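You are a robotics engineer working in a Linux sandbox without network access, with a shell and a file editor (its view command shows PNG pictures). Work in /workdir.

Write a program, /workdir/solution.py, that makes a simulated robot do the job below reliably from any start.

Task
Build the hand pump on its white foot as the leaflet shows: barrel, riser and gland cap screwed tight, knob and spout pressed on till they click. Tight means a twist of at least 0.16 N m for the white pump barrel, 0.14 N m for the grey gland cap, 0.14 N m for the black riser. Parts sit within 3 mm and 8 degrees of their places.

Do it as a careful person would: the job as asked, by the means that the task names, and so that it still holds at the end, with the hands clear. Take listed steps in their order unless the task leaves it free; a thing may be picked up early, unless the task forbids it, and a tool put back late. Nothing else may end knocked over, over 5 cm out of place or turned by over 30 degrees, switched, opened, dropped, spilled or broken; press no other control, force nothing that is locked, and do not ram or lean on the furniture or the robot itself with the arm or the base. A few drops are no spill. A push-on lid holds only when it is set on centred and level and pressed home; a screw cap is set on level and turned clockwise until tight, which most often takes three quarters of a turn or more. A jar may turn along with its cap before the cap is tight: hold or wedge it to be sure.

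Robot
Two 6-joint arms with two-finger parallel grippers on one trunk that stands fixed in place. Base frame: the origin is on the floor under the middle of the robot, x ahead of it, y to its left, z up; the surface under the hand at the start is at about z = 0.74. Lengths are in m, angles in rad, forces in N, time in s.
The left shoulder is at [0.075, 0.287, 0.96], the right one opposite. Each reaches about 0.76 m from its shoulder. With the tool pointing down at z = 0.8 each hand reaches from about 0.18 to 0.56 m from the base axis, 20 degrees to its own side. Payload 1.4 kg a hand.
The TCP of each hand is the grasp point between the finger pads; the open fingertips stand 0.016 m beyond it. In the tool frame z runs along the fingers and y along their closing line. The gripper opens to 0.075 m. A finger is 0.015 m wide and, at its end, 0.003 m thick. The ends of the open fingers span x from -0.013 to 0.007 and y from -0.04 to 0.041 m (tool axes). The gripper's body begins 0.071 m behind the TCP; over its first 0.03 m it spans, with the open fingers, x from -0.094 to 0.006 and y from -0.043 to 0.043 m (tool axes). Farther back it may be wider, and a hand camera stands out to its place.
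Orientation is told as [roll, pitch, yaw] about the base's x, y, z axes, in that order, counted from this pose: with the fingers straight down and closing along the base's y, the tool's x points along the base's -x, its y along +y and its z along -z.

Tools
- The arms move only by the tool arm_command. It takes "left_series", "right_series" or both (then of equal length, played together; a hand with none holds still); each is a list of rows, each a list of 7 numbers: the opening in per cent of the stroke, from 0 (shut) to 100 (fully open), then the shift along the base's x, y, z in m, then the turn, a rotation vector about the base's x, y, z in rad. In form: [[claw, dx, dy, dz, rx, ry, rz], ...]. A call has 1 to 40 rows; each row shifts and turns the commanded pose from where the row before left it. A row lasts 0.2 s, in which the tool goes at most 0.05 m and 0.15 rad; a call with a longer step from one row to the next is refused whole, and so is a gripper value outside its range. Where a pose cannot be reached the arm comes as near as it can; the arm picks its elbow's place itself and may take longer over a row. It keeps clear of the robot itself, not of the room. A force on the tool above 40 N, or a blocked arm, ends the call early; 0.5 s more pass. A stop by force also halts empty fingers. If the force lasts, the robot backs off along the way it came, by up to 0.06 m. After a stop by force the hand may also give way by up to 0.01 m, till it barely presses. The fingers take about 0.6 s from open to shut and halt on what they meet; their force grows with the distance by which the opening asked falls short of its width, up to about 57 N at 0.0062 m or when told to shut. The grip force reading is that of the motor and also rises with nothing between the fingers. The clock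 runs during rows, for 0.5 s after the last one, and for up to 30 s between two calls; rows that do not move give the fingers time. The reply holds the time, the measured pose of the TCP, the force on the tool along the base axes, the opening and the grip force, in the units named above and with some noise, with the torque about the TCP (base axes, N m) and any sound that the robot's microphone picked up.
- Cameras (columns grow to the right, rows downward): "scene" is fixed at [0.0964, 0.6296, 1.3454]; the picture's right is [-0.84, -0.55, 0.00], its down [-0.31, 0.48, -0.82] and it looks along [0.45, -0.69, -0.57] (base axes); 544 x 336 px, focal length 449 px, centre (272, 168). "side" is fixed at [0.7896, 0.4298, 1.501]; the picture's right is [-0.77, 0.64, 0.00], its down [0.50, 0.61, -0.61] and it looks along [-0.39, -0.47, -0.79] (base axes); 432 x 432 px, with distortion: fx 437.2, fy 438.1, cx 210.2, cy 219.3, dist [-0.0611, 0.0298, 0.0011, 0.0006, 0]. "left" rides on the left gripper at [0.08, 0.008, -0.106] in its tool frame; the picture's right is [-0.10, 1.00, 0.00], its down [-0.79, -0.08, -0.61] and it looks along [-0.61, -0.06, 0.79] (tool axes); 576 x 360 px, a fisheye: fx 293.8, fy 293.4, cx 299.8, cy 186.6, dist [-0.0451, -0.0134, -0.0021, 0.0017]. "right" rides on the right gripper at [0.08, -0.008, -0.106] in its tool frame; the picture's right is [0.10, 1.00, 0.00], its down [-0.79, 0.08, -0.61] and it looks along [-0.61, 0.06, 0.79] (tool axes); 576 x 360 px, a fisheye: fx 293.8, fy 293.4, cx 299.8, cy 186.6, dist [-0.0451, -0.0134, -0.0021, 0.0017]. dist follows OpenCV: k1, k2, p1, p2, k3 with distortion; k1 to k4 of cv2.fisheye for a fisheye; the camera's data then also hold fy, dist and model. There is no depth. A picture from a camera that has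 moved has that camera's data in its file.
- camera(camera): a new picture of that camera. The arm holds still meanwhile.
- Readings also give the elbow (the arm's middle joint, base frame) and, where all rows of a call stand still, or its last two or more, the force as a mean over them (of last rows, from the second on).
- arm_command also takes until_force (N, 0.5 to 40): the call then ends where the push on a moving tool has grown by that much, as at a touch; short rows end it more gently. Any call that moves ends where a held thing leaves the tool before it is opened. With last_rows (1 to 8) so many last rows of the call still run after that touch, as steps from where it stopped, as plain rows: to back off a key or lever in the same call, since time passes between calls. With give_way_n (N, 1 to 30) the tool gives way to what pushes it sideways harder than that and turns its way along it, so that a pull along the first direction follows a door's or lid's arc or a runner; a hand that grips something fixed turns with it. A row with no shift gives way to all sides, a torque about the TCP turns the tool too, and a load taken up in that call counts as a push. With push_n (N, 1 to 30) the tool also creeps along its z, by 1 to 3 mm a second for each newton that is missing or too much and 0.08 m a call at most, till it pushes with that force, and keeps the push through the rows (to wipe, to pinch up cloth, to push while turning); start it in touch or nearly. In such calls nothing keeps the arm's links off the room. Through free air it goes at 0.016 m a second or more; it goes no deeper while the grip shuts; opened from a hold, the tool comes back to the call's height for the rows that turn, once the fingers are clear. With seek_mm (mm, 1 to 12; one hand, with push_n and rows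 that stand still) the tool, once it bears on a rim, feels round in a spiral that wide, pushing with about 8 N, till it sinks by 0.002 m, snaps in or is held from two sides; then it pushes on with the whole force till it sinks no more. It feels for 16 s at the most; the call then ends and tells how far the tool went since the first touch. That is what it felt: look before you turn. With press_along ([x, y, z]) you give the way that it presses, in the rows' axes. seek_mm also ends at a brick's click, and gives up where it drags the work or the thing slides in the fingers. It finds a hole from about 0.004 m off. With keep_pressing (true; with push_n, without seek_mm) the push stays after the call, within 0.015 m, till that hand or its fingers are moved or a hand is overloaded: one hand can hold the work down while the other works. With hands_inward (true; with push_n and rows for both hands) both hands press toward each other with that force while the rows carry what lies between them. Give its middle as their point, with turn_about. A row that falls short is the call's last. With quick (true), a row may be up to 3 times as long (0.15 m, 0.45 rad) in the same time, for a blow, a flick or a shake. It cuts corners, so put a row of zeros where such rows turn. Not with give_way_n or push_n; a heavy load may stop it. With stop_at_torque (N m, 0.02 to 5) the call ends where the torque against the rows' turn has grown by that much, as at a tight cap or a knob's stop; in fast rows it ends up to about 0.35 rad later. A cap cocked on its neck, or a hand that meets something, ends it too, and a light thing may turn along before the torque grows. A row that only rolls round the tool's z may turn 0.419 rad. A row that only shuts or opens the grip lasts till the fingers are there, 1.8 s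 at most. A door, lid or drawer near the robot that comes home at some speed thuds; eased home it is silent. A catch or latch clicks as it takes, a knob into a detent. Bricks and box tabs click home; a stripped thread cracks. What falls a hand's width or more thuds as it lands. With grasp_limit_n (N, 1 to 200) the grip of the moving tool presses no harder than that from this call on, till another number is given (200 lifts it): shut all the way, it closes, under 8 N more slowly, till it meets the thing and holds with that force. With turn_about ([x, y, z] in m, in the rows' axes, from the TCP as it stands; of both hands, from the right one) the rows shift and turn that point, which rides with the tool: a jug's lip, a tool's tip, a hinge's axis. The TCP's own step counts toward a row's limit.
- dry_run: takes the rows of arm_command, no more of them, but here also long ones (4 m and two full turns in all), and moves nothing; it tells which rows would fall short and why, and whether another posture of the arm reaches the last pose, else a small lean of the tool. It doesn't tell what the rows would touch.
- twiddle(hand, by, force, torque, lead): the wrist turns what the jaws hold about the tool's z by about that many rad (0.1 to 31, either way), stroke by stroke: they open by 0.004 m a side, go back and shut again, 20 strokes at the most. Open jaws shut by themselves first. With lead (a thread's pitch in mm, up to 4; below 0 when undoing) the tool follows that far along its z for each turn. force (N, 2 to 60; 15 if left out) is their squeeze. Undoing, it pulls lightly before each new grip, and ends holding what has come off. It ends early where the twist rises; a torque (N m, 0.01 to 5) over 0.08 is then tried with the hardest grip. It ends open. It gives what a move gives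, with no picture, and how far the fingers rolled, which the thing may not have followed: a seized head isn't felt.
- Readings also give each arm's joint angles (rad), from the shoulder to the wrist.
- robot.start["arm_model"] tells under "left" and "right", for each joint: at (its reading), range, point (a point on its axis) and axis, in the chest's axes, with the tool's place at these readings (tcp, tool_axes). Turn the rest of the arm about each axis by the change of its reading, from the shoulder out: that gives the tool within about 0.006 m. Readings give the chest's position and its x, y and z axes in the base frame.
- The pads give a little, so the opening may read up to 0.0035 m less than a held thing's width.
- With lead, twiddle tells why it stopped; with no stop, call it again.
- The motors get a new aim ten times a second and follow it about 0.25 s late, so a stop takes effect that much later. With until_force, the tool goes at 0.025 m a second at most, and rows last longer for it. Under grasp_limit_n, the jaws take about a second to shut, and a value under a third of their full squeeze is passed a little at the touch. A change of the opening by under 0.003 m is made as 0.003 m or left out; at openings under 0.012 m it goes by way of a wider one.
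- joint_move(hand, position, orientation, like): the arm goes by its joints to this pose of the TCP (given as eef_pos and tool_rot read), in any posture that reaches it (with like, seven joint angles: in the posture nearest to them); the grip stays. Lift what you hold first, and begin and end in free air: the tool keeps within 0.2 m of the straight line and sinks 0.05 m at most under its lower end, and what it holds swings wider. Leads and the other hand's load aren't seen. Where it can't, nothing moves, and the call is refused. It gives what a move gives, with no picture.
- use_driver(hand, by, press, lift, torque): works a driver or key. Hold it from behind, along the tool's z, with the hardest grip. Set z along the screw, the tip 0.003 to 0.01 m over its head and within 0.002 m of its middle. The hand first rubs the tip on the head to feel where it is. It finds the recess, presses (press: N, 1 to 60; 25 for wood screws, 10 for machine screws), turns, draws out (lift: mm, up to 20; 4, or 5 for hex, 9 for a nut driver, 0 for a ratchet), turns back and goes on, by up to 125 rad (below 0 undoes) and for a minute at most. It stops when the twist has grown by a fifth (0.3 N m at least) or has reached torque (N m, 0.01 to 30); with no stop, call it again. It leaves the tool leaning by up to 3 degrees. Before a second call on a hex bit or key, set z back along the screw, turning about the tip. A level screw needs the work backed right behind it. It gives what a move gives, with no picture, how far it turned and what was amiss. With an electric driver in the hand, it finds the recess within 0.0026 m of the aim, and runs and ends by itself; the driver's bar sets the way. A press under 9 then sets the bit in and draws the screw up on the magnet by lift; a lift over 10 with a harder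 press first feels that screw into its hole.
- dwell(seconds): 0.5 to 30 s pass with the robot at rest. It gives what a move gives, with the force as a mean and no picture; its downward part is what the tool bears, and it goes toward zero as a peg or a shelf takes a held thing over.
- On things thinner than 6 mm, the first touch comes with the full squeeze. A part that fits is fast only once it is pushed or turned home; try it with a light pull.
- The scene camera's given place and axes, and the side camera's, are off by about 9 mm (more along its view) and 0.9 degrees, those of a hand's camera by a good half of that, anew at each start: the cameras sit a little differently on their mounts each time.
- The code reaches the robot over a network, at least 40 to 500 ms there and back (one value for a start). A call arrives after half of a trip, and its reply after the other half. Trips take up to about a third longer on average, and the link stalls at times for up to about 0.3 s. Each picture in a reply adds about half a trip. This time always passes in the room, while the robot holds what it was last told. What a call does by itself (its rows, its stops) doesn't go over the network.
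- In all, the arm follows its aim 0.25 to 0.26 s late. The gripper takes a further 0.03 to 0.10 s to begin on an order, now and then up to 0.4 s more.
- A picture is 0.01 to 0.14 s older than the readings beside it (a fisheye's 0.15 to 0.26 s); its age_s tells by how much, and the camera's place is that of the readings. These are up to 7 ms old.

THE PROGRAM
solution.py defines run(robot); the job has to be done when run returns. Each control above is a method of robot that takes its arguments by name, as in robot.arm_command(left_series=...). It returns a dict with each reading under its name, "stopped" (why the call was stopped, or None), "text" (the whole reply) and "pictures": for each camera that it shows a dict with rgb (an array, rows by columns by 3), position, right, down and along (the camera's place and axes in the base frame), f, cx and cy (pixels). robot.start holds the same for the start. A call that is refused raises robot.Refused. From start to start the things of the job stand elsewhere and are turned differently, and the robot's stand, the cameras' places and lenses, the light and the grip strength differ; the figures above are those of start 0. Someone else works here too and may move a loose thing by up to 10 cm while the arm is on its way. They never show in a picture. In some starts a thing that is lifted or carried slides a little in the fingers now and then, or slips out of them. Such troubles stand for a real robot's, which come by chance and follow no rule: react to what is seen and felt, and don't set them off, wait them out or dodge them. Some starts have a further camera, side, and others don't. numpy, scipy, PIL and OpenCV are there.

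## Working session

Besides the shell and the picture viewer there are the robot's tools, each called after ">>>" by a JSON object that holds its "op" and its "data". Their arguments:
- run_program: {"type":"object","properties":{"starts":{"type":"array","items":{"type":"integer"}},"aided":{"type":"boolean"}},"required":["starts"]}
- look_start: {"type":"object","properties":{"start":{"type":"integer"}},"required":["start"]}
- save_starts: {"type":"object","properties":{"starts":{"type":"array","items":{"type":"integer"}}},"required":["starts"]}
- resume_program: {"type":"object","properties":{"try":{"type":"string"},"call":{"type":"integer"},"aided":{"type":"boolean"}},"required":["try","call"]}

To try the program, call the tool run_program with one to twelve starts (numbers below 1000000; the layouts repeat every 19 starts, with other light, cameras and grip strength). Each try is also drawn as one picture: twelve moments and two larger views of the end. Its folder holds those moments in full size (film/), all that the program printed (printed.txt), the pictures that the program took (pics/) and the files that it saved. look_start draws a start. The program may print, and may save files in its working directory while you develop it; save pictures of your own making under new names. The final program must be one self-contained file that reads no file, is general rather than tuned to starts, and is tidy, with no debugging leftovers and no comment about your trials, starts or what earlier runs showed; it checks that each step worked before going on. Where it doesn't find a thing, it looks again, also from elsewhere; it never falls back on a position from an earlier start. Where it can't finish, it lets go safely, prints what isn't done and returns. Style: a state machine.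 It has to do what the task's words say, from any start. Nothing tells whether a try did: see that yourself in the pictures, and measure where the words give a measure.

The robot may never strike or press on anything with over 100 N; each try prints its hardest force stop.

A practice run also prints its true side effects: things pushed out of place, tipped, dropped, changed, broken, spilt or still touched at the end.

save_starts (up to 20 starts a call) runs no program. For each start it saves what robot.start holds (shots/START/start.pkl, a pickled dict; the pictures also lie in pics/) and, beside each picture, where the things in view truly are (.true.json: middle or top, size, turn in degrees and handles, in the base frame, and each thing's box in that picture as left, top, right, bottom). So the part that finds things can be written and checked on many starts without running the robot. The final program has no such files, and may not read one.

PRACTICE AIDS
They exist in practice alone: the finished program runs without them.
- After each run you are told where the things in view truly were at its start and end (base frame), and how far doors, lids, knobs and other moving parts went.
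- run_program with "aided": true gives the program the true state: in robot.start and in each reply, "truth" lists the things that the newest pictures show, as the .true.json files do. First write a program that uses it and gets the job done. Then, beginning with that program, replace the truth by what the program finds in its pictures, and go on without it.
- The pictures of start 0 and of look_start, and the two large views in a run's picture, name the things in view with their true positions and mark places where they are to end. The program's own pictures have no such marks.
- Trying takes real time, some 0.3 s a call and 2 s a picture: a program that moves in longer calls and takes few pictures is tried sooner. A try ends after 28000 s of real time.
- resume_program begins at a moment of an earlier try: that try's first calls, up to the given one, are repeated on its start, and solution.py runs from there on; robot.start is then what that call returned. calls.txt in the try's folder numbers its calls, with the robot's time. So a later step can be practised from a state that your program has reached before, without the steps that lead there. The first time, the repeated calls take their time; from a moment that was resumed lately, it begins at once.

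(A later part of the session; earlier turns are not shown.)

```bash
cd /workdir && ls -la . src dev && cat build.py && wc -l src/*.py
```

```text
.:
total 156
drwxr-xr-x 10 agent agent  4096 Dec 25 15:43 .
drwxr-xr-x 22 root  root   4096 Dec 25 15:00 ..
drwxr-xr-x  2 agent agent  4096 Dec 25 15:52 __pycache__
-rw-r--r--  1 agent agent   297 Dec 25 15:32 build.py
-rw-r--r--  1 agent agent   710 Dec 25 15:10 crop.py
drwxr-xr-x  3 agent agent  4096 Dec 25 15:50 dev
-rw-r--r--  1 agent agent  1377 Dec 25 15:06 kin0.py
-rw-r--r--  1 agent agent 52512 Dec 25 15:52 lib.py
-rw-r--r--  1 agent agent   585 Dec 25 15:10 mont.py
drwxr-xr-x  2 agent agent  4096 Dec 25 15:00 pics
drwxr-xr-x 29 agent agent  4096 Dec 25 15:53 runs
drwxr-xr-x 21 agent agent  4096 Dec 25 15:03 shots
-rw-r--r--  1 agent agent  2679 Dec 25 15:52 solution.py
drwxr-xr-x  2 agent agent  4096 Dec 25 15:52 src
drwxr-xr-x  3 agent agent  4096 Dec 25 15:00 start0
-rw-r--r--  1 agent agent  1224 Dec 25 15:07 t1.py
-rw-r--r--  1 agent agent  1107 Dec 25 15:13 t2.py
-rw-r--r--  1 agent agent   862 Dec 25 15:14 t3.py
-rw-r--r--  1 agent agent  2115 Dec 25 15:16 t4.py
-rw-r--r--  1 agent agent  3096 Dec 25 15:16 t5.py
-rw-r--r--  1 agent agent  1131 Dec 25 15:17 t6.py
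-rw-r--r--  1 agent agent  2078 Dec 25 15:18 t7.py
-rw-r--r--  1 agent agent  2494 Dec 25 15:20 t8.py
-rw-r--r--  1 agent agent   590 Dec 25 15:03 tab.py
-rw-r--r--  1 agent agent   252 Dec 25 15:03 up.py
drwxr-xr-x  2 agent agent  4096 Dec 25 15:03 v

dev:
total 824
drwxr-xr-x  3 agent agent   4096 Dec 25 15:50 .
drwxr-xr-x 10 agent agent   4096 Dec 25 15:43 ..
drwxr-xr-x  2 agent agent   4096 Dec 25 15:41 __pycache__
-rw-r--r--  1 agent agent   4689 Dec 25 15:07 base.py
-rw-r--r--  1 agent agent    883 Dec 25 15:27 cl.py
-rw-r--r--  1 agent agent    659 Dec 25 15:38 f1.py
-rw-r--r--  1 agent agent   1147 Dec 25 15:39 f2.py
-rw-r--r--  1 agent agent   1729 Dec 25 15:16 fing.pkl
-rw-r--r--  1 agent agent    641 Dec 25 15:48 p2.py
-rw-r--r--  1 agent agent   2518 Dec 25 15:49 p3.py
-rw-r--r--  1 agent agent   1032 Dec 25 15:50 p4.py
-rw-r--r--  1 agent agent   4610 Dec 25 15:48 prof.py
-rw-r--r--  1 agent agent    947 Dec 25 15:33 servo.py
-rw-r--r--  1 agent agent  31989 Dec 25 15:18 st1.pkl
-rw-r--r--  1 agent agent 729488 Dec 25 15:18 st2.pkl
-rw-r--r--  1 agent agent   2534 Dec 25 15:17 stat0.py
-rw-r--r--  1 agent agent   1841 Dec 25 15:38 util.py
-rw-r--r--  1 agent agent   4106 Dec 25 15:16 vis0.py

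src:
total 80
drwxr-xr-x  2 agent agent  4096 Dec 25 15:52 .
drwxr-xr-x 10 agent agent  4096 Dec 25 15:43 ..
-rw-r--r--  1 agent agent  3920 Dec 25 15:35 10_geometry.py
-rw-r--r--  1 agent agent  9063 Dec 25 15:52 20_shapes.py
-rw-r--r--  1 agent agent  4575 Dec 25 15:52 25_models.py
-rw-r--r--  1 agent agent  3545 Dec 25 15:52 27_parts.py
-rw-r--r--  1 agent agent  8731 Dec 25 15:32 30_vision.py
-rw-r--r--  1 agent agent  3492 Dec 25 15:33 40_arm.py
-rw-r--r--  1 agent agent 10773 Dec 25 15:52 45_motion.py
-rw-r--r--  1 agent agent  4614 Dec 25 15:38 50_foot.py
-rw-r--r--  1 agent agent  3589 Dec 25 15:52 55_colours.py
-rw-r--r--  1 agent agent   192 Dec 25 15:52 70_bench.py
# build.py [final]: joins src/*.py into lib.py (and into solution.py with 'final')
import glob,sys
t='\n\n'.join(open(f).read().strip('\n')+'\n' for f in sorted(glob.glob('/workdir/src/*.py')))
open('/workdir/lib.py','w').write(t)
if 'final' in sys.argv: open('/workdir/solution.py','w').write(t)
  133 src/10_geometry.py
  183 src/20_shapes.py
   87 src/25_models.py
   66 src/27_parts.py
  168 src/30_vision.py
   67 src/40_arm.py
  208 src/45_motion.py
   86 src/50_foot.py
   57 src/55_colours.py
    5 src/70_bench.py
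 1060 total
```

```bash
cd /workdir && cat src/00* src/10_geometry.py src/20_shapes.py 2>/dev/null
```

```text
"""Builds the hand pump on its foot.

The hand cameras measure everything by fitting the outlines of known shapes. The fixed foot
serves as the reference against which both arms are calibrated while they work. A state machine
takes each part through: find, plan, pick, (lay down and take anew), set in, fasten, check.
Units are m, rad, N and s. Poses are 4 x 4 matrices, often whole stacks of them.
"""
from dataclasses import dataclass, field

import cv2
import numpy as np
from scipy import ndimage
from scipy.spatial import ConvexHull
from scipy.spatial.transform import Rotation

MM = 0.001
DEG = np.pi / 180
UP = np.array([0.0, 0.0, 1.0])
TABLE_Z = 0.74
HANDS = ("left", "right")
SIDE = {"left": 1, "right": -1}
OTHER = {"left": "right", "right": "left"}
TOOL_DOWN = np.diag([-1.0, 1.0, -1.0])


# ---------------------------------------------------------------------------- geometry

def norm(v):
    return np.sqrt(np.sum(np.square(v), axis=-1))


def unit(v):
    return v / (norm(v)[..., None] + 1e-12)


def rot(vector):
    vector = np.array(vector, float)
    return Rotation.from_rotvec(vector.reshape(-1, 3)).as_matrix().reshape(vector.shape + (3,))


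def rotvec(matrix):
    return Rotation.from_matrix(np.array(matrix).reshape(-1, 3, 3)).as_rotvec().reshape(matrix.shape[:-1])


def rot_about(axis, angle):
    i, j = (axis + 1) % 3, (axis + 2) % 3
    matrix = np.zeros(np.shape(angle) + (3, 3))
    matrix[..., axis, axis] = 1
    matrix[..., i, i] = matrix[..., j, j] = np.cos(angle)
    matrix[..., j, i] = np.sin(angle)
    matrix[..., i, j] = -matrix[..., j, i]
    return matrix


def rot_x(angle):
    return rot_about(0, angle)


def rot_y(angle):
    return rot_about(1, angle)


def rot_z(angle):
    return rot_about(2, angle)


def rot_between(a, b):
    """The shortest turn that takes direction a to direction b."""
    return rot(unit(np.cross(a, b)) * angle_between(a, b))


def angle_between(a, b):
    return np.arctan2(norm(np.cross(a, b)), np.sum(a * b, axis=-1))


def wrap(angle):
    return (angle + np.pi) % (2 * np.pi) - np.pi


def frame(turn=np.eye(3), place=(0, 0, 0)):
    pose = np.zeros(np.broadcast_shapes(np.shape(turn)[:-2], np.shape(place)[:-1]) + (4, 4))
    pose[..., :3, :3], pose[..., :3, 3], pose[..., 3, 3] = turn, place, 1
    return pose


def inverse(pose):
    back = np.swapaxes(pose[..., :3, :3], -1, -2)
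    return frame(back, -(back @ pose[..., :3, 3:])[..., 0])


def apply(pose, points):
    """Points moved by a pose; a stack of poses gives a stack of point sets."""
    if pose.ndim == 2:
        return points @ pose[:3, :3].T + pose[:3, 3]
    return points @ np.swapaxes(pose[..., :3, :3], -1, -2) + pose[..., None, :3, 3]


def shifted(pose, offset):
    return frame(pose[..., :3, :3], pose[..., :3, 3] + offset)


def twist(step):
    return frame(rot(step[..., 3:]), step[..., :3])


def nudged(pose, step):
    """The pose shifted by step[:3] and turned about its own origin by step[3:]."""
    return frame(rot(step[..., 3:]) @ pose[..., :3, :3], pose[..., :3, 3] + step[..., :3])


def difference(a, b):
    """The step that nudges pose b to pose a."""
    turn = rotvec(a[..., :3, :3] @ np.swapaxes(b[..., :3, :3], -1, -2))
    return np.concatenate([a[..., :3, 3] - b[..., :3, 3], turn], axis=-1)


def turned_about(pose, centre, turn):
    return frame(turn, centre - turn @ centre) @ pose


def tilted_tool(place, heading, tilt):
    """A tool pose whose fingers lean from straight down toward the heading."""
    return frame(rot_z(heading) @ rot_y(-np.asarray(tilt)) @ TOOL_DOWN, place)


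def circle(count, start=0.0, end=2 * np.pi):
    angles = start + (end - start) * (np.arange(count) + 0.5) / count
    return np.stack([np.cos(angles), np.sin(angles), 0 * angles], axis=1)


def line(a, b, count):
    share = (np.arange(count)[:, None] + 0.5) / count
    return np.asarray(a, float) * (1 - share) + np.asarray(b, float) * share
# ---------------------------------------------------------------------------- shapes
# A shape gives the signed distance of points to its surface, and the edges that an eye at some
# place could see on it, as points with tangents. Both are in the shape's own frame.

def join_edges(pieces):
    return np.vstack([p for p, _ in pieces]), np.vstack([t for _, t in pieces])


def ring_edge(centre, radius, spacing, start=0.0, end=2 * np.pi):
    out = circle(max(6, int((end - start) * radius / spacing)), start, end)
    return centre + radius * out, np.cross(UP, out)


def line_edge(a, b, spacing):
    count = max(1, int(norm(np.subtract(b, a)) / spacing))
    return line(a, b, count), np.tile(unit(np.subtract(b, a)), (count, 1))


class Lathe:
    """A solid of revolution about z. Its profile, (radius, height) in mm, runs outward along the
    bottom, up the outside and back in; creases are the corners that show as lines."""
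    CELL, BORDER = 0.2 * MM, 20 * MM

    def __init__(self, profile, creases=()):
        self.profile, self.creases = np.array(profile, float) * MM, creases
        self.radius, self.height = self.profile.max(axis=0)
        self.middle = UP * self.height / 2
        self.bound = np.hypot(self.radius, self.height / 2)
        self.sides = np.roll(self.profile, -1, axis=0) - self.profile
        self.normals = unit(self.sides[:, ::-1] * [1, -1])
        self.field = None

    def distance(self, points):
        if self.field is None:
            size = (np.array([self.radius, self.height + self.BORDER]) + self.BORDER) / self.CELL
            solid = np.zeros(size.astype(int)[::-1], np.uint8)
            corners = (self.profile + [0, self.BORDER]) / self.CELL
            cv2.fillPoly(solid, [np.rint(corners * 16).astype(np.int32)], 1, shift=4)
            self.field = self.CELL * (ndimage.distance_transform_edt(1 - solid)
                                      - np.maximum(ndimage.distance_transform_edt(solid) - 1, 0))
        col = np.hypot(points[..., 0], points[..., 1]) / self.CELL + 0.5
        row = (points[..., 2] + self.BORDER) / self.CELL + 0.5
        return self.field[np.clip(row, 0, self.field.shape[0] - 1).astype(int),
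                          np.minimum(col, self.field.shape[1] - 1).astype(int)]

    def edges(self, eye, spacing):
        pieces = []
        away, bearing = np.hypot(eye[0], eye[1]) + 1e-9, np.arctan2(eye[1], eye[0])
        for i, (r, z) in enumerate(self.profile):
            if r > 0:
                points, tangents = ring_edge(UP * z, r, spacing)
                sight = np.stack([points[:, :2] @ eye[:2] / r - r, eye[2] - points[:, 2]], axis=1)
                before, after = (sight @ self.normals[[i - 1, i]].T > 0).T
                shown = before | after if i in self.creases else before ^ after
                pieces.append((points[shown], tangents[shown]))
            outward, upward = self.normals[i]
            if outward > 0.2 and norm(self.sides[i]) > 0.8 * spacing:
                cosine = (r - upward / outward * (eye[2] - z)) / away
                if abs(cosine) < 1:
                    r2, z2 = self.profile[i] + self.sides[i]
                    for angle in bearing + np.array([1, -1]) * np.arccos(cosine):
                        out = np.array([np.cos(angle), np.sin(angle), 0])
                        pieces.append(line_edge(out * r + UP * z, out * r2 + UP * z2, spacing))
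        return join_edges(pieces)

    def resting_turns(self):
        """How it can lie on a table: upright, or on any other side of its convex outline."""
        outline = np.vstack([self.profile, self.profile * [-1, 1]])
        hull = ConvexHull(outline)
        tilts = [np.arctan2(abs(outward), -upward) for (outward, upward, _), (a, b) in zip(hull.equations, hull.simplices)
                 if outward > -1e-6 and norm(outline[a] - outline[b]) > 6.5 * MM]
        return [rot_y(tilt) for tilt in sorted(tilts)]

    def skin(self, spacing):
        """Points spread over the surface, and their normals."""
        pieces = []
        for corner, side, normal in zip(self.profile, self.sides, self.normals):
            for r, z in line(corner, corner + side, max(1, round(norm(side) / spacing))):
                if r > 0:
                    out = circle(max(5, int(2 * np.pi * r / spacing)))
                    pieces.append((out * r + UP * z, out * normal[0] + UP * normal[1]))
        return join_edges(pieces)


class Spout:
    """A turned stem along z with a bent tube on top, whose hook points along x."""

    def __init__(self, stem, tube, bend, sweep, tail):
        self.stem, self.tube = stem, tube * MM
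        angles = np.linspace(0, sweep * DEG, 25)
        self.tangents = np.stack([np.sin(angles), 0 * angles, np.cos(angles)], axis=1)
        self.path = UP * stem.height + bend * MM * np.stack(
            [1 - np.cos(angles), 0 * angles, np.sin(angles)], axis=1)
        end = self.path[-1] + self.tangents[-1] * tail * MM
        self.path = np.vstack([self.path, line(self.path[-1], end, 3), end])
        self.tangents = np.vstack([self.tangents, np.tile(self.tangents[-1], (4, 1))])
        self.radius, self.height = stem.radius, self.path[:, 2].max() + self.tube
        self.middle = np.array([0.4 * bend * MM, 0, 0.55 * self.height])
        self.bound = max(norm(self.middle), norm(self.path - self.middle).max()) + self.tube

    def distance(self, points):
        nearest = self.stem.distance(points)
        for centre in self.path[:-3:2]:
            nearest = np.minimum(nearest, norm(points - centre) - self.tube)
        return nearest

    def resting_turns(self):
        return [rot_x(side * 93 * DEG) @ rot_z(-side * 1.5 * DEG) for side in (1, -1)]

    def tube_ring(self, index, count):
        across = np.cross(self.tangents[index], [0, 1, 0])
        return circle(count)[:, :2] @ np.array([across, [0, 1, 0]])

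    def edges(self, eye, spacing):
        points, tangents = self.stem.edges(eye, spacing)
        below = points[:, 2] < self.stem.height - 1e-6
        every = max(1, round(spacing / norm(self.path[1] - self.path[0])))
        path, along = self.path[:-1:every], self.tangents[:-1:every]
        across = self.tube * unit(np.cross(along, path - eye))
        out = self.tube_ring(-1, max(6, int(2 * np.pi * self.tube / spacing)))
        return join_edges([(points[below], tangents[below]), (path + across, along),
                           (path - across, along),
                           (self.path[-1] + self.tube * out, np.cross(self.tangents[-1], out))])

    def skin(self, spacing):
        every = max(1, round(spacing / norm(self.path[1] - self.path[0])))
        pieces = [self.stem.skin(spacing)]
        for index in range(len(self.path) - 1, 0, -every):
            out = self.tube_ring(index, max(5, int(2 * np.pi * self.tube / spacing)))
            pieces.append((self.path[index] + self.tube * out, out))
        return join_edges(pieces)


class Convex:
    """The convex hull of some corners, given in mm."""

    def __init__(self, corners):
        self.corners = np.array(corners, float) * MM
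        self.hull = ConvexHull(self.corners)
        self.middle = self.corners.mean(axis=0)
        self.bound = norm(self.corners - self.middle).max()

    def distance(self, points):
        return (points @ self.hull.equations[:, :3].T + self.hull.equations[:, 3]).max(axis=-1)

    def surface(self, spacing):
        """Points spread over the surface, corners first."""
        faces = self.corners[self.hull.simplices]
        ribs = np.vstack([line(face[i - 1], face[i], 24) for face in faces for i in range(3)])
        inner = np.vstack([line(face[0], end, 12) for face in faces for end in line(face[1], face[2], 12)])
        points = list(self.corners)
        for point in np.vstack([ribs, inner]):
            if norm(np.array(points) - point).min() > spacing:
                points.append(point)
        return np.array(points)


def box(xs, ys, zs):
    return Convex([(x, y, z) for x in xs for y in ys for z in zs])


@dataclass
class Body:
    """A shape at a pose."""
    shape: object
    pose: np.ndarray

    def distance(self, points):
        return self.shape.distance(apply(inverse(self.pose), points))

    def hides(self, points, eye, slack):
        """For which points the line of sight passes the surface nearer than the slack."""
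        sight, length = unit(eye - points), norm(eye - points)
        to_middle = apply(self.pose, self.shape.middle) - points
        along = np.sum(to_middle * sight, axis=1)
        half = np.sqrt(np.maximum((self.shape.bound + 2 * MM) ** 2 - norm(to_middle) ** 2 + along ** 2, 0))
        first, last = np.maximum(along - half, 0), np.minimum(along + half, length - 25 * MM)
        hidden = last > first
        if hidden.any():
            steps = first[hidden, None] + (last - first)[hidden, None] * np.linspace(0.1, 1, 36) ** 2
            samples = points[hidden, None] + steps[..., None] * sight[hidden, None]
            hidden[hidden] = self.distance(samples).min(axis=1) < slack
        return hidden
```

```bash
cd /workdir && cat src/25_models.py src/27_parts.py src/30_vision.py
```

```text
class Foot:
    """The foot on its board. The origin is under the board's middle, x runs toward the hose and
    y toward the big boss."""
    middle, bound = np.array([0, 0, 20 * MM]), 118 * MM

    def __init__(self, board=(54.9, 100, 18, 6), plate=(30.7, 48, -48, 29.1), screws=(42.9, 88.1, 20, -8.1, 3.6),
                 big=(39.9, 13, 17, 43.4), small=(-45.2, 3.9, 10.7, 43.6)):
        self.board, self.plate, self.screws = (np.array(x) * MM for x in (board, plate, screws))
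        self.bosses = [Body(Lathe([(bore, plate[3]), (outer, plate[3]), (outer, top), (bore, top)], (2, 3)),
                            frame(place=(0, y * MM, 0))) for y, bore, outer, top in (big, small)]

    def distance(self, points):
        x, y, z = np.moveaxis(points, -1, 0)
        half_x, half_y, board_top, _ = self.board
        radius, front, back, plate_top = self.plate
        board = np.maximum(np.maximum(abs(x) - half_x, abs(y) - half_y), z - board_top)
        plate = np.maximum(np.hypot(x, y - np.clip(y, back, front)) - radius, z - plate_top)
        return np.min([board, plate] + [boss.distance(points) for boss in self.bosses], axis=0)

    def edges(self, eye, spacing):
        half_x, half_y, board_top, corner = self.board
        radius, front, back, plate_top = self.plate
        wide = 1.8 * spacing
        pieces = []
        for s in (1, -1):
            for z in (0, board_top):
                pieces += [line_edge((s * half_x, corner - half_y, z), (s * half_x, half_y - corner, z), wide),
                           line_edge((corner - half_x, s * half_y, z), (half_x - corner, s * half_y, z), wide)]
            for z in (board_top, plate_top):
                pieces += [line_edge((s * radius, back, z), (s * radius, front, z), wide),
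                           ring_edge((0, front if s > 0 else back, z), radius, wide,
                                     np.pi * (s < 0), np.pi * (1 + (s < 0)))]
            x, y, plate_x, plate_y, head = self.screws
            for centre in ((s * x, y, board_top), (s * x, -y, board_top), (s * plate_x, plate_y, plate_top)):
                pieces.append(ring_edge(centre, head, spacing))
        for boss in self.bosses:
            points, tangents = boss.shape.edges(eye - boss.pose[:3, 3], spacing)
            upper = points[:, 2] > plate_top + MM
            pieces.append((apply(boss.pose, points[upper]), tangents[upper]))
        return join_edges(pieces)


# One finger in mm, in the tool's frame, with y counted from the finger's inner face.
TIP_BACK, TIP_FRONT, TIP_OUTER = (-6.6, -0.3, 16.4), (6.3, -0.2, 16.2), (7.2, 1.8, 15.5)
KNEE, HEEL, ROOT = (7.8, 6.4, -12.4), (-64.6, 2.6, -49.7), (8.1, 20.5, -47.0)
FINGER = (Convex([TIP_BACK, TIP_FRONT, TIP_OUTER, KNEE, (-6.6, 1.8, 15.5), (7.5, 0.8, -12.4),
                  (-32, 0.8, -12.4), (-32, 5, -12.4)]),
          Convex([KNEE, HEEL, ROOT, (7.5, 0.8, -12.4), (-32, 0.8, -12.4), (-32, 5, -12.4), (8, 3, -47),
                  (-64.6, 18, -49.7)]),
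          Convex([(x, y, z) for x, z in ((-58, -40), (-96, -51), (-96, -66), (8, -66), (8, -47)) for y in (3, 23)]))
PALM = box((-96, 8), (-44, 44), (-90, -62))
MOTOR = box((-78, -10), (-34, 34), (-200, -90))
CAMERA_CASE = Convex([(x, y, z) for x, z in ((91, -97), (69, -114), (107, -119), (86, -135)) for y in (-22, 22)])
CAMERA_BAR = box((-10, 75), (-16, 16), (-128, -116))
GRIPPER_BODY = (PALM, MOTOR, CAMERA_CASE, CAMERA_BAR)


def finger_poses(width):
    return [frame(np.diag([1, s, 1]), (0, s * width / 2, 0)) for s in (1, -1)]


def gripper_bodies(tool, width):
    return ([Body(piece, tool @ pose) for pose in finger_poses(width) for piece in FINGER]
            + [Body(piece, tool) for piece in GRIPPER_BODY])


class FingerOutline:
    """The edges of both open fingers that their own camera sees."""
    middle, bound = np.zeros(3), 0.0

    def __init__(self, width):
        pieces = []
        for a, b, first, last in ((TIP_BACK, HEEL, 0.04, 0.6), (TIP_OUTER, KNEE, 0.08, 0.9), (KNEE, ROOT, 0.08, 0.9),
                                  (TIP_FRONT, TIP_BACK, 0.25, 0.85), (TIP_FRONT, TIP_OUTER, 0, 1)):
            a, b = np.array(a) * MM, np.array(b) * MM
            points, tangents = line_edge(a + first * (b - a), a + last * (b - a), 2.2 * MM)
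            pieces += [(apply(pose, points), tangents @ pose[:3, :3]) for pose in finger_poses(width)]
        self.points, self.tangents = join_edges(pieces)

    def distance(self, points):
        return np.ones(points.shape[:-1])

    def edges(self, eye, spacing):
        return self.points, self.tangents


FOOT = Foot()
# ---------------------------------------------------------------------------- the parts

@dataclass(eq=False)
class Part:
    """A part of the pump. Its frame has the origin under its middle and z up, as it is built in.

    colours  the colour classes that it shows
    bands    where the fingers may take it: (lowest, highest, radius) in mm
    seat     where its origin ends, in mm in the foot's frame
    entry    how far above the seat it first meets what it goes on or in, in mm
    joint    "loose", "screw" or "click"
    """
    name: str
    shape: object
    colours: tuple
    bands: tuple
    seat: tuple
    entry: float
    joint: str = "loose"
    rests: list = field(init=False)

    def __post_init__(self):
        self.bands, self.seat, self.entry = np.array(self.bands) * MM, np.array(self.seat) * MM, self.entry * MM
        self.skin, self.skin_normals = self.shape.skin(2.5 * MM)
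        self.round = isinstance(self.shape, Lathe)
        self.rests = []
        for turn in self.shape.resting_turns():
            middle, lowest = turn @ self.shape.middle, (self.shape.skin(MM)[0] @ turn[2]).min()
            self.rests.append(frame(turn, (-middle[0], -middle[1], TABLE_Z - lowest)))


def valve(radius, bevel):
    return Lathe([(0, 0), (1.8, 0), (3.15, 1.35), (3.15, 13), (radius, 13), (radius, 22.9 - bevel),
                  (radius - bevel, 22.9), (0, 22.9)], (4,))


BIG_BOSS, SMALL_BOSS = 39.9, -45.2
STRAINER = Part("green strainer",
                Lathe([(3.85, 0), (11.4, 0), (12.7, 1.3), (12.7, 14), (14.9, 14), (14.9, 21.8), (3.85, 21.8)], (4, 5, 6)),
                ("green",), [(14, 22, 15)], (0, BIG_BOSS, 30), 14)
INLET_VALVE = Part("red inlet valve", valve(12.4, 1.75), ("red",), [(13, 21.5, 12.5)], (0, BIG_BOSS, 39), 13)
OUTLET_VALVE = Part("yellow outlet valve", valve(8, 2.2), ("yellow",), [(13, 21, 8)], (0, SMALL_BOSS, 31), 13)
BARREL = Part("white barrel",
              Lathe([(19.3, 0), (24.4, 0), (25.1, 0.7), (25.1, 15.2), (22, 18.9), (22, 72), (21.4, 73), (21.4, 84),
                     (20.8, 84.7), (17.7, 84.7), (17.7, 20), (19.3, 15)], (0, 9)),
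              ("white",), [(22, 72, 22)], (0, BIG_BOSS, 30), 31, "screw")
RISER = Part("black riser",
             Lathe([(13, 0), (15.9, 0), (16.9, 1), (16.9, 27.2), (13, 34.5), (13, 51.3), (12.2, 52.1), (7, 52.1),
                    (7, 30), (13, 26)], (7,)),
             ("black",), [(2, 27, 17), (35, 51, 13)], (0, SMALL_BOSS, 30), 24, "screw")
PLUNGER = Part("plunger",
               Lathe([(0, 0), (16.3, 0), (17, 0.7), (17, 13.2), (16.3, 13.9), (4.85, 13.9), (4.85, 83.7), (4.3, 84.2),
                      (0, 84.2)], (5,)),
               ("black", "metal"), [(18, 83, 5)], (0, BIG_BOSS, 62), 53)
CAP = Part("grey gland cap",
           Lathe([(22, 0), (27, 0), (27, 16.1), (25, 18.1), (5.8, 18.1), (5.8, 13), (22, 13)], (0, 4)),
           ("grey",), [(1, 16, 27)], (0, BIG_BOSS, 102), 32, "screw")
KNOB = Part("blue knob",
            Lathe([(5, 0), (9.7, 0), (9.7, 9), (17.3, 11.8), (17.85, 12.7), (17.85, 21), (14.6, 25.6), (0, 25.6),
                   (0, 14), (5, 14)], (0,)),
            ("blue",), [(12.5, 21, 18)], (0, BIG_BOSS, 134), 13, "click")
SPOUT = Part("spout",
             Spout(Lathe([(0, 0), (5, 0), (5.7, 0.7), (5.7, 16), (9.3, 16), (9.3, 27), (5.8, 27), (5.8, 65.5),
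                          (0, 65.5)], (4, 5)), 5.8, 23.5, 175, 4.3),
             ("metal",), [(28, 65, 6)], (0, SMALL_BOSS, 66), 16, "click")
PARTS = (STRAINER, INLET_VALVE, OUTLET_VALVE, BARREL, RISER, PLUNGER, CAP, KNOB, SPOUT)
# ---------------------------------------------------------------------------- pictures

def sample(image, pixels, method=cv2.INTER_LINEAR):
    return cv2.remap(image, pixels[..., 0].astype(np.float32), pixels[..., 1].astype(np.float32),
                     method, borderMode=cv2.BORDER_REPLICATE)


class View:
    """A picture with its lens, the pose of its camera, and its colour gradients."""

    def __init__(self, picture):
        self.rgb = np.asarray(picture["rgb"], np.uint8)
        self.focal = np.array([picture["f"], picture.get("fy", picture["f"])])
        self.centre = np.array([picture["cx"], picture["cy"]])
        self.fisheye = picture.get("model") == "fisheye"
        self.lens = list(picture.get("dist", [0] * 5))
        u, _, v = np.linalg.svd(np.array([picture[k] for k in ("right", "down", "along")]).T)
        self.pose = frame(u @ v, picture["position"])
        image = self.rgb.astype(np.float32)
        image *= 110 / max(np.percentile(image[:150].mean(axis=2), 60), 30)
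        grey = image.mean(axis=2, keepdims=True)
        image = cv2.GaussianBlur(grey + 1.5 * (image - grey), (0, 0), 0.6)
        self.slope_x = cv2.Sobel(image, -1, 1, 0, scale=1 / 8)
        self.slope_y = cv2.Sobel(image, -1, 0, 1, scale=1 / 8)
        rows, cols = np.indices(image.shape[:2])
        self.usable = np.pad(np.ones(np.subtract(rows.shape, 6), bool), 3)
        if self.fisheye:
            self.usable &= np.hypot(cols - self.centre[0], rows - self.centre[1]) < 0.97 * self.focal[0]
        self.blockers = []
        self.strokes = None

    @property
    def eye(self):
        return self.pose[:3, 3]

    def project(self, points):
        local = (points - self.eye) @ self.pose[:3, :3]
        off_axis = np.hypot(local[..., 0], local[..., 1]) + 1e-12
        k = self.lens
        if self.fisheye:
            angle = np.minimum(np.arctan2(off_axis, local[..., 2]), 1.4)
            a2 = angle * angle
            radius = angle * (1 + a2 * (k[0] + a2 * (k[1] + a2 * (k[2] + a2 * k[3]))))
        else:
            radius = np.minimum(off_axis / np.maximum(local[..., 2], 1e-6), 1.2)
            radius = radius * (1 + radius ** 2 * (k[0] + radius ** 2 * k[1]))
        return local[..., :2] * (radius / off_axis)[..., None] * self.focal + self.centre

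    def index(self, pixels):
        """The row and column at which to look up these pixels."""
        height, width = self.usable.shape
        return (np.clip(pixels[..., 1] + 0.5, 0, height - 1).astype(int),
                np.clip(pixels[..., 0] + 0.5, 0, width - 1).astype(int))

    def shows(self, points, blockers=()):
        """Which points lie in the picture with none of the blockers in front."""
        shown = self.usable[self.index(self.project(points))]
        for body in [*blockers, *self.blockers]:
            if shown.any():
                shown[shown] = ~body.hides(points[shown], self.eye, 0.5 * MM)
        return shown

    def outline(self, body, blockers=(), pixels_apart=3.0):
        """The edges of a body that show in this picture, in the body's frame."""
        eye = apply(inverse(body.pose), self.eye)
        points, tangents = body.shape.edges(eye, pixels_apart * norm(eye - body.shape.middle) / self.focal[0])
        placed = apply(body.pose, points)
        shown = self.shows(placed, blockers)
        shown[shown] = ~body.hides(placed[shown], self.eye, -0.3 * MM)
        return points[shown], tangents[shown]

    def normals(self, points, tangents):
        pixels = self.project(points)
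        along = unit(1e4 * (self.project(points + 1e-4 * tangents) - pixels))
        return pixels, along[..., ::-1] * [1, -1]

    def find_edges(self, pixels, normals, reach):
        """Along each normal: the offsets at which the picture has an edge, and how clear each is."""
        offsets = np.arange(-reach - 0.5, reach + 0.6, 0.5)
        grid = pixels[:, None] + offsets[:, None] * normals[:, None]
        gx, gy = (sample(slope, grid, cv2.INTER_CUBIC) for slope in (self.slope_x, self.slope_y))
        nx, ny = normals[:, None, None, 0], normals[:, None, None, 1]
        across, along = norm(gx * nx + gy * ny), norm(gx * ny - gy * nx)
        a, b, c = across[:, :-2], across[:, 1:-1], across[:, 2:]
        peak = (b > a) & (b >= c)
        offsets = offsets[1:-1] + 0.25 * peak * (a - c) / np.minimum(a - 2 * b + c, -1e-6)
        clear = (peak * np.maximum(b - 1.5 * along[:, 1:-1], 0)) ** 2
        return offsets, clear / (clear + 36) * (0.3 + 0.7 * b / (across.max(axis=1, keepdims=True) + 1e-6))

    def edge_strength(self, pixels, normals):
        """A quick, blurred measure of whether the picture has such edges, for wide searches."""
        if self.strokes is None:
            layers = []
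            for nx, ny, _ in circle(8, 0, np.pi):
                clear = np.maximum(norm(self.slope_x * nx + self.slope_y * ny)
                                   - 1.5 * norm(self.slope_x * ny - self.slope_y * nx), 0)
                layers.append(cv2.GaussianBlur((clear / (clear + 8)).astype(np.float32), (0, 0), 1.3))
            self.strokes = np.array(layers, np.float16) * self.usable
        layer = np.floor(np.arctan2(normals[..., 1], normals[..., 0]) / np.pi * 8).astype(int) % 8
        return self.strokes[(layer, *self.index(pixels))].astype(np.float32)


@dataclass
class Fit:
    """A fitted pose. Support is the share of the outline that the pictures bear out, count the
    length of that outline in samples, and information the weight that they give to each nudge."""
    pose: np.ndarray
    support: float = 0.0
    count: int = 0
    information: np.ndarray = None


def spread(shift, turn, axes=np.eye(3)):
    """The information matrix of a pose that may be off by so much along and about the axes."""
    matrix = np.zeros((6, 6))
    matrix[:3, :3] = axes / np.square(shift) @ axes.T
    matrix[3:, 3:] = axes / np.square(turn) @ axes.T
    return matrix


def fit_pose(shape, views, pose, prior, reaches=(5, 3, 2, 2), blockers=(), expected=None, pivot=None):
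    """Moves a shape till its outline lies on the edges in the views.

    The prior tells how firmly it is held to the expected pose, for turns about the pivot; the
    reaches tell how many pixels to search in each round."""
    expected = pose if expected is None else expected
    lever = frame(place=shape.middle if pivot is None else apply(inverse(expected), pivot))
    result = Fit(pose)
    for reach in reaches:
        found = []
        for view in views:
            points, tangents = view.outline(Body(shape, pose), blockers)
            if len(points):
                pixels, normals = view.normals(apply(pose, points), tangents @ pose[:3, :3].T)
                found.append((view, points, pixels, normals, *view.find_edges(pixels, normals, reach)))
        if sum(len(item[1]) for item in found) < 8:
            return Fit(pose)
        for _ in range(3):
            rows, misses, weights = [], [], []
            for view, points, pixels, normals, offsets, clarity in found:
                placed = apply(pose, points)
                seen = view.project(placed + 1e-5 * np.eye(4, 3)[:, None])
                slope = 1e5 * np.sum((seen[:3] - seen[3]) * normals, axis=2).T
                miss = offsets - np.sum((seen[3] - pixels) * normals, axis=1)[:, None]
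                belief = clarity * np.exp(-0.5 * (2.5 * miss / reach) ** 2)
                total = belief.sum(axis=1)
                rows.append(np.hstack([slope, np.cross(placed - (pose @ lever)[:3, 3], slope)]))
                misses.append(np.sum(belief * miss, axis=1) / (total + 1e-9))
                weights.append(total / (total + 0.15))
            rows, misses, weights = (np.concatenate(x) for x in (rows, misses, weights))
            weighted = rows.T * weights / (reach / 2) ** 2
            step = np.linalg.solve(weighted @ rows + prior,
                                   weighted @ misses - prior @ difference(pose @ lever, expected @ lever))
            pose = nudged(pose @ lever, step) @ inverse(lever)
        result = Fit(pose, weights.mean(), len(weights), weighted @ rows)
    return result


def outline_scores(shape, views, pose, others, blockers=()):
    """How well the outline at the pose would match the views if moved to each of the other poses."""
    total, count = np.zeros(len(others)), 0
    for view in views:
        points, tangents = view.outline(Body(shape, pose), blockers, pixels_apart=4.0)
        if len(points):
            _, normals = view.normals(apply(pose, points), tangents @ pose[:3, :3].T)
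            total += view.edge_strength(view.project(apply(others, points)), normals).sum(axis=1)
            count += len(points)
    return total / max(count, 1)
```

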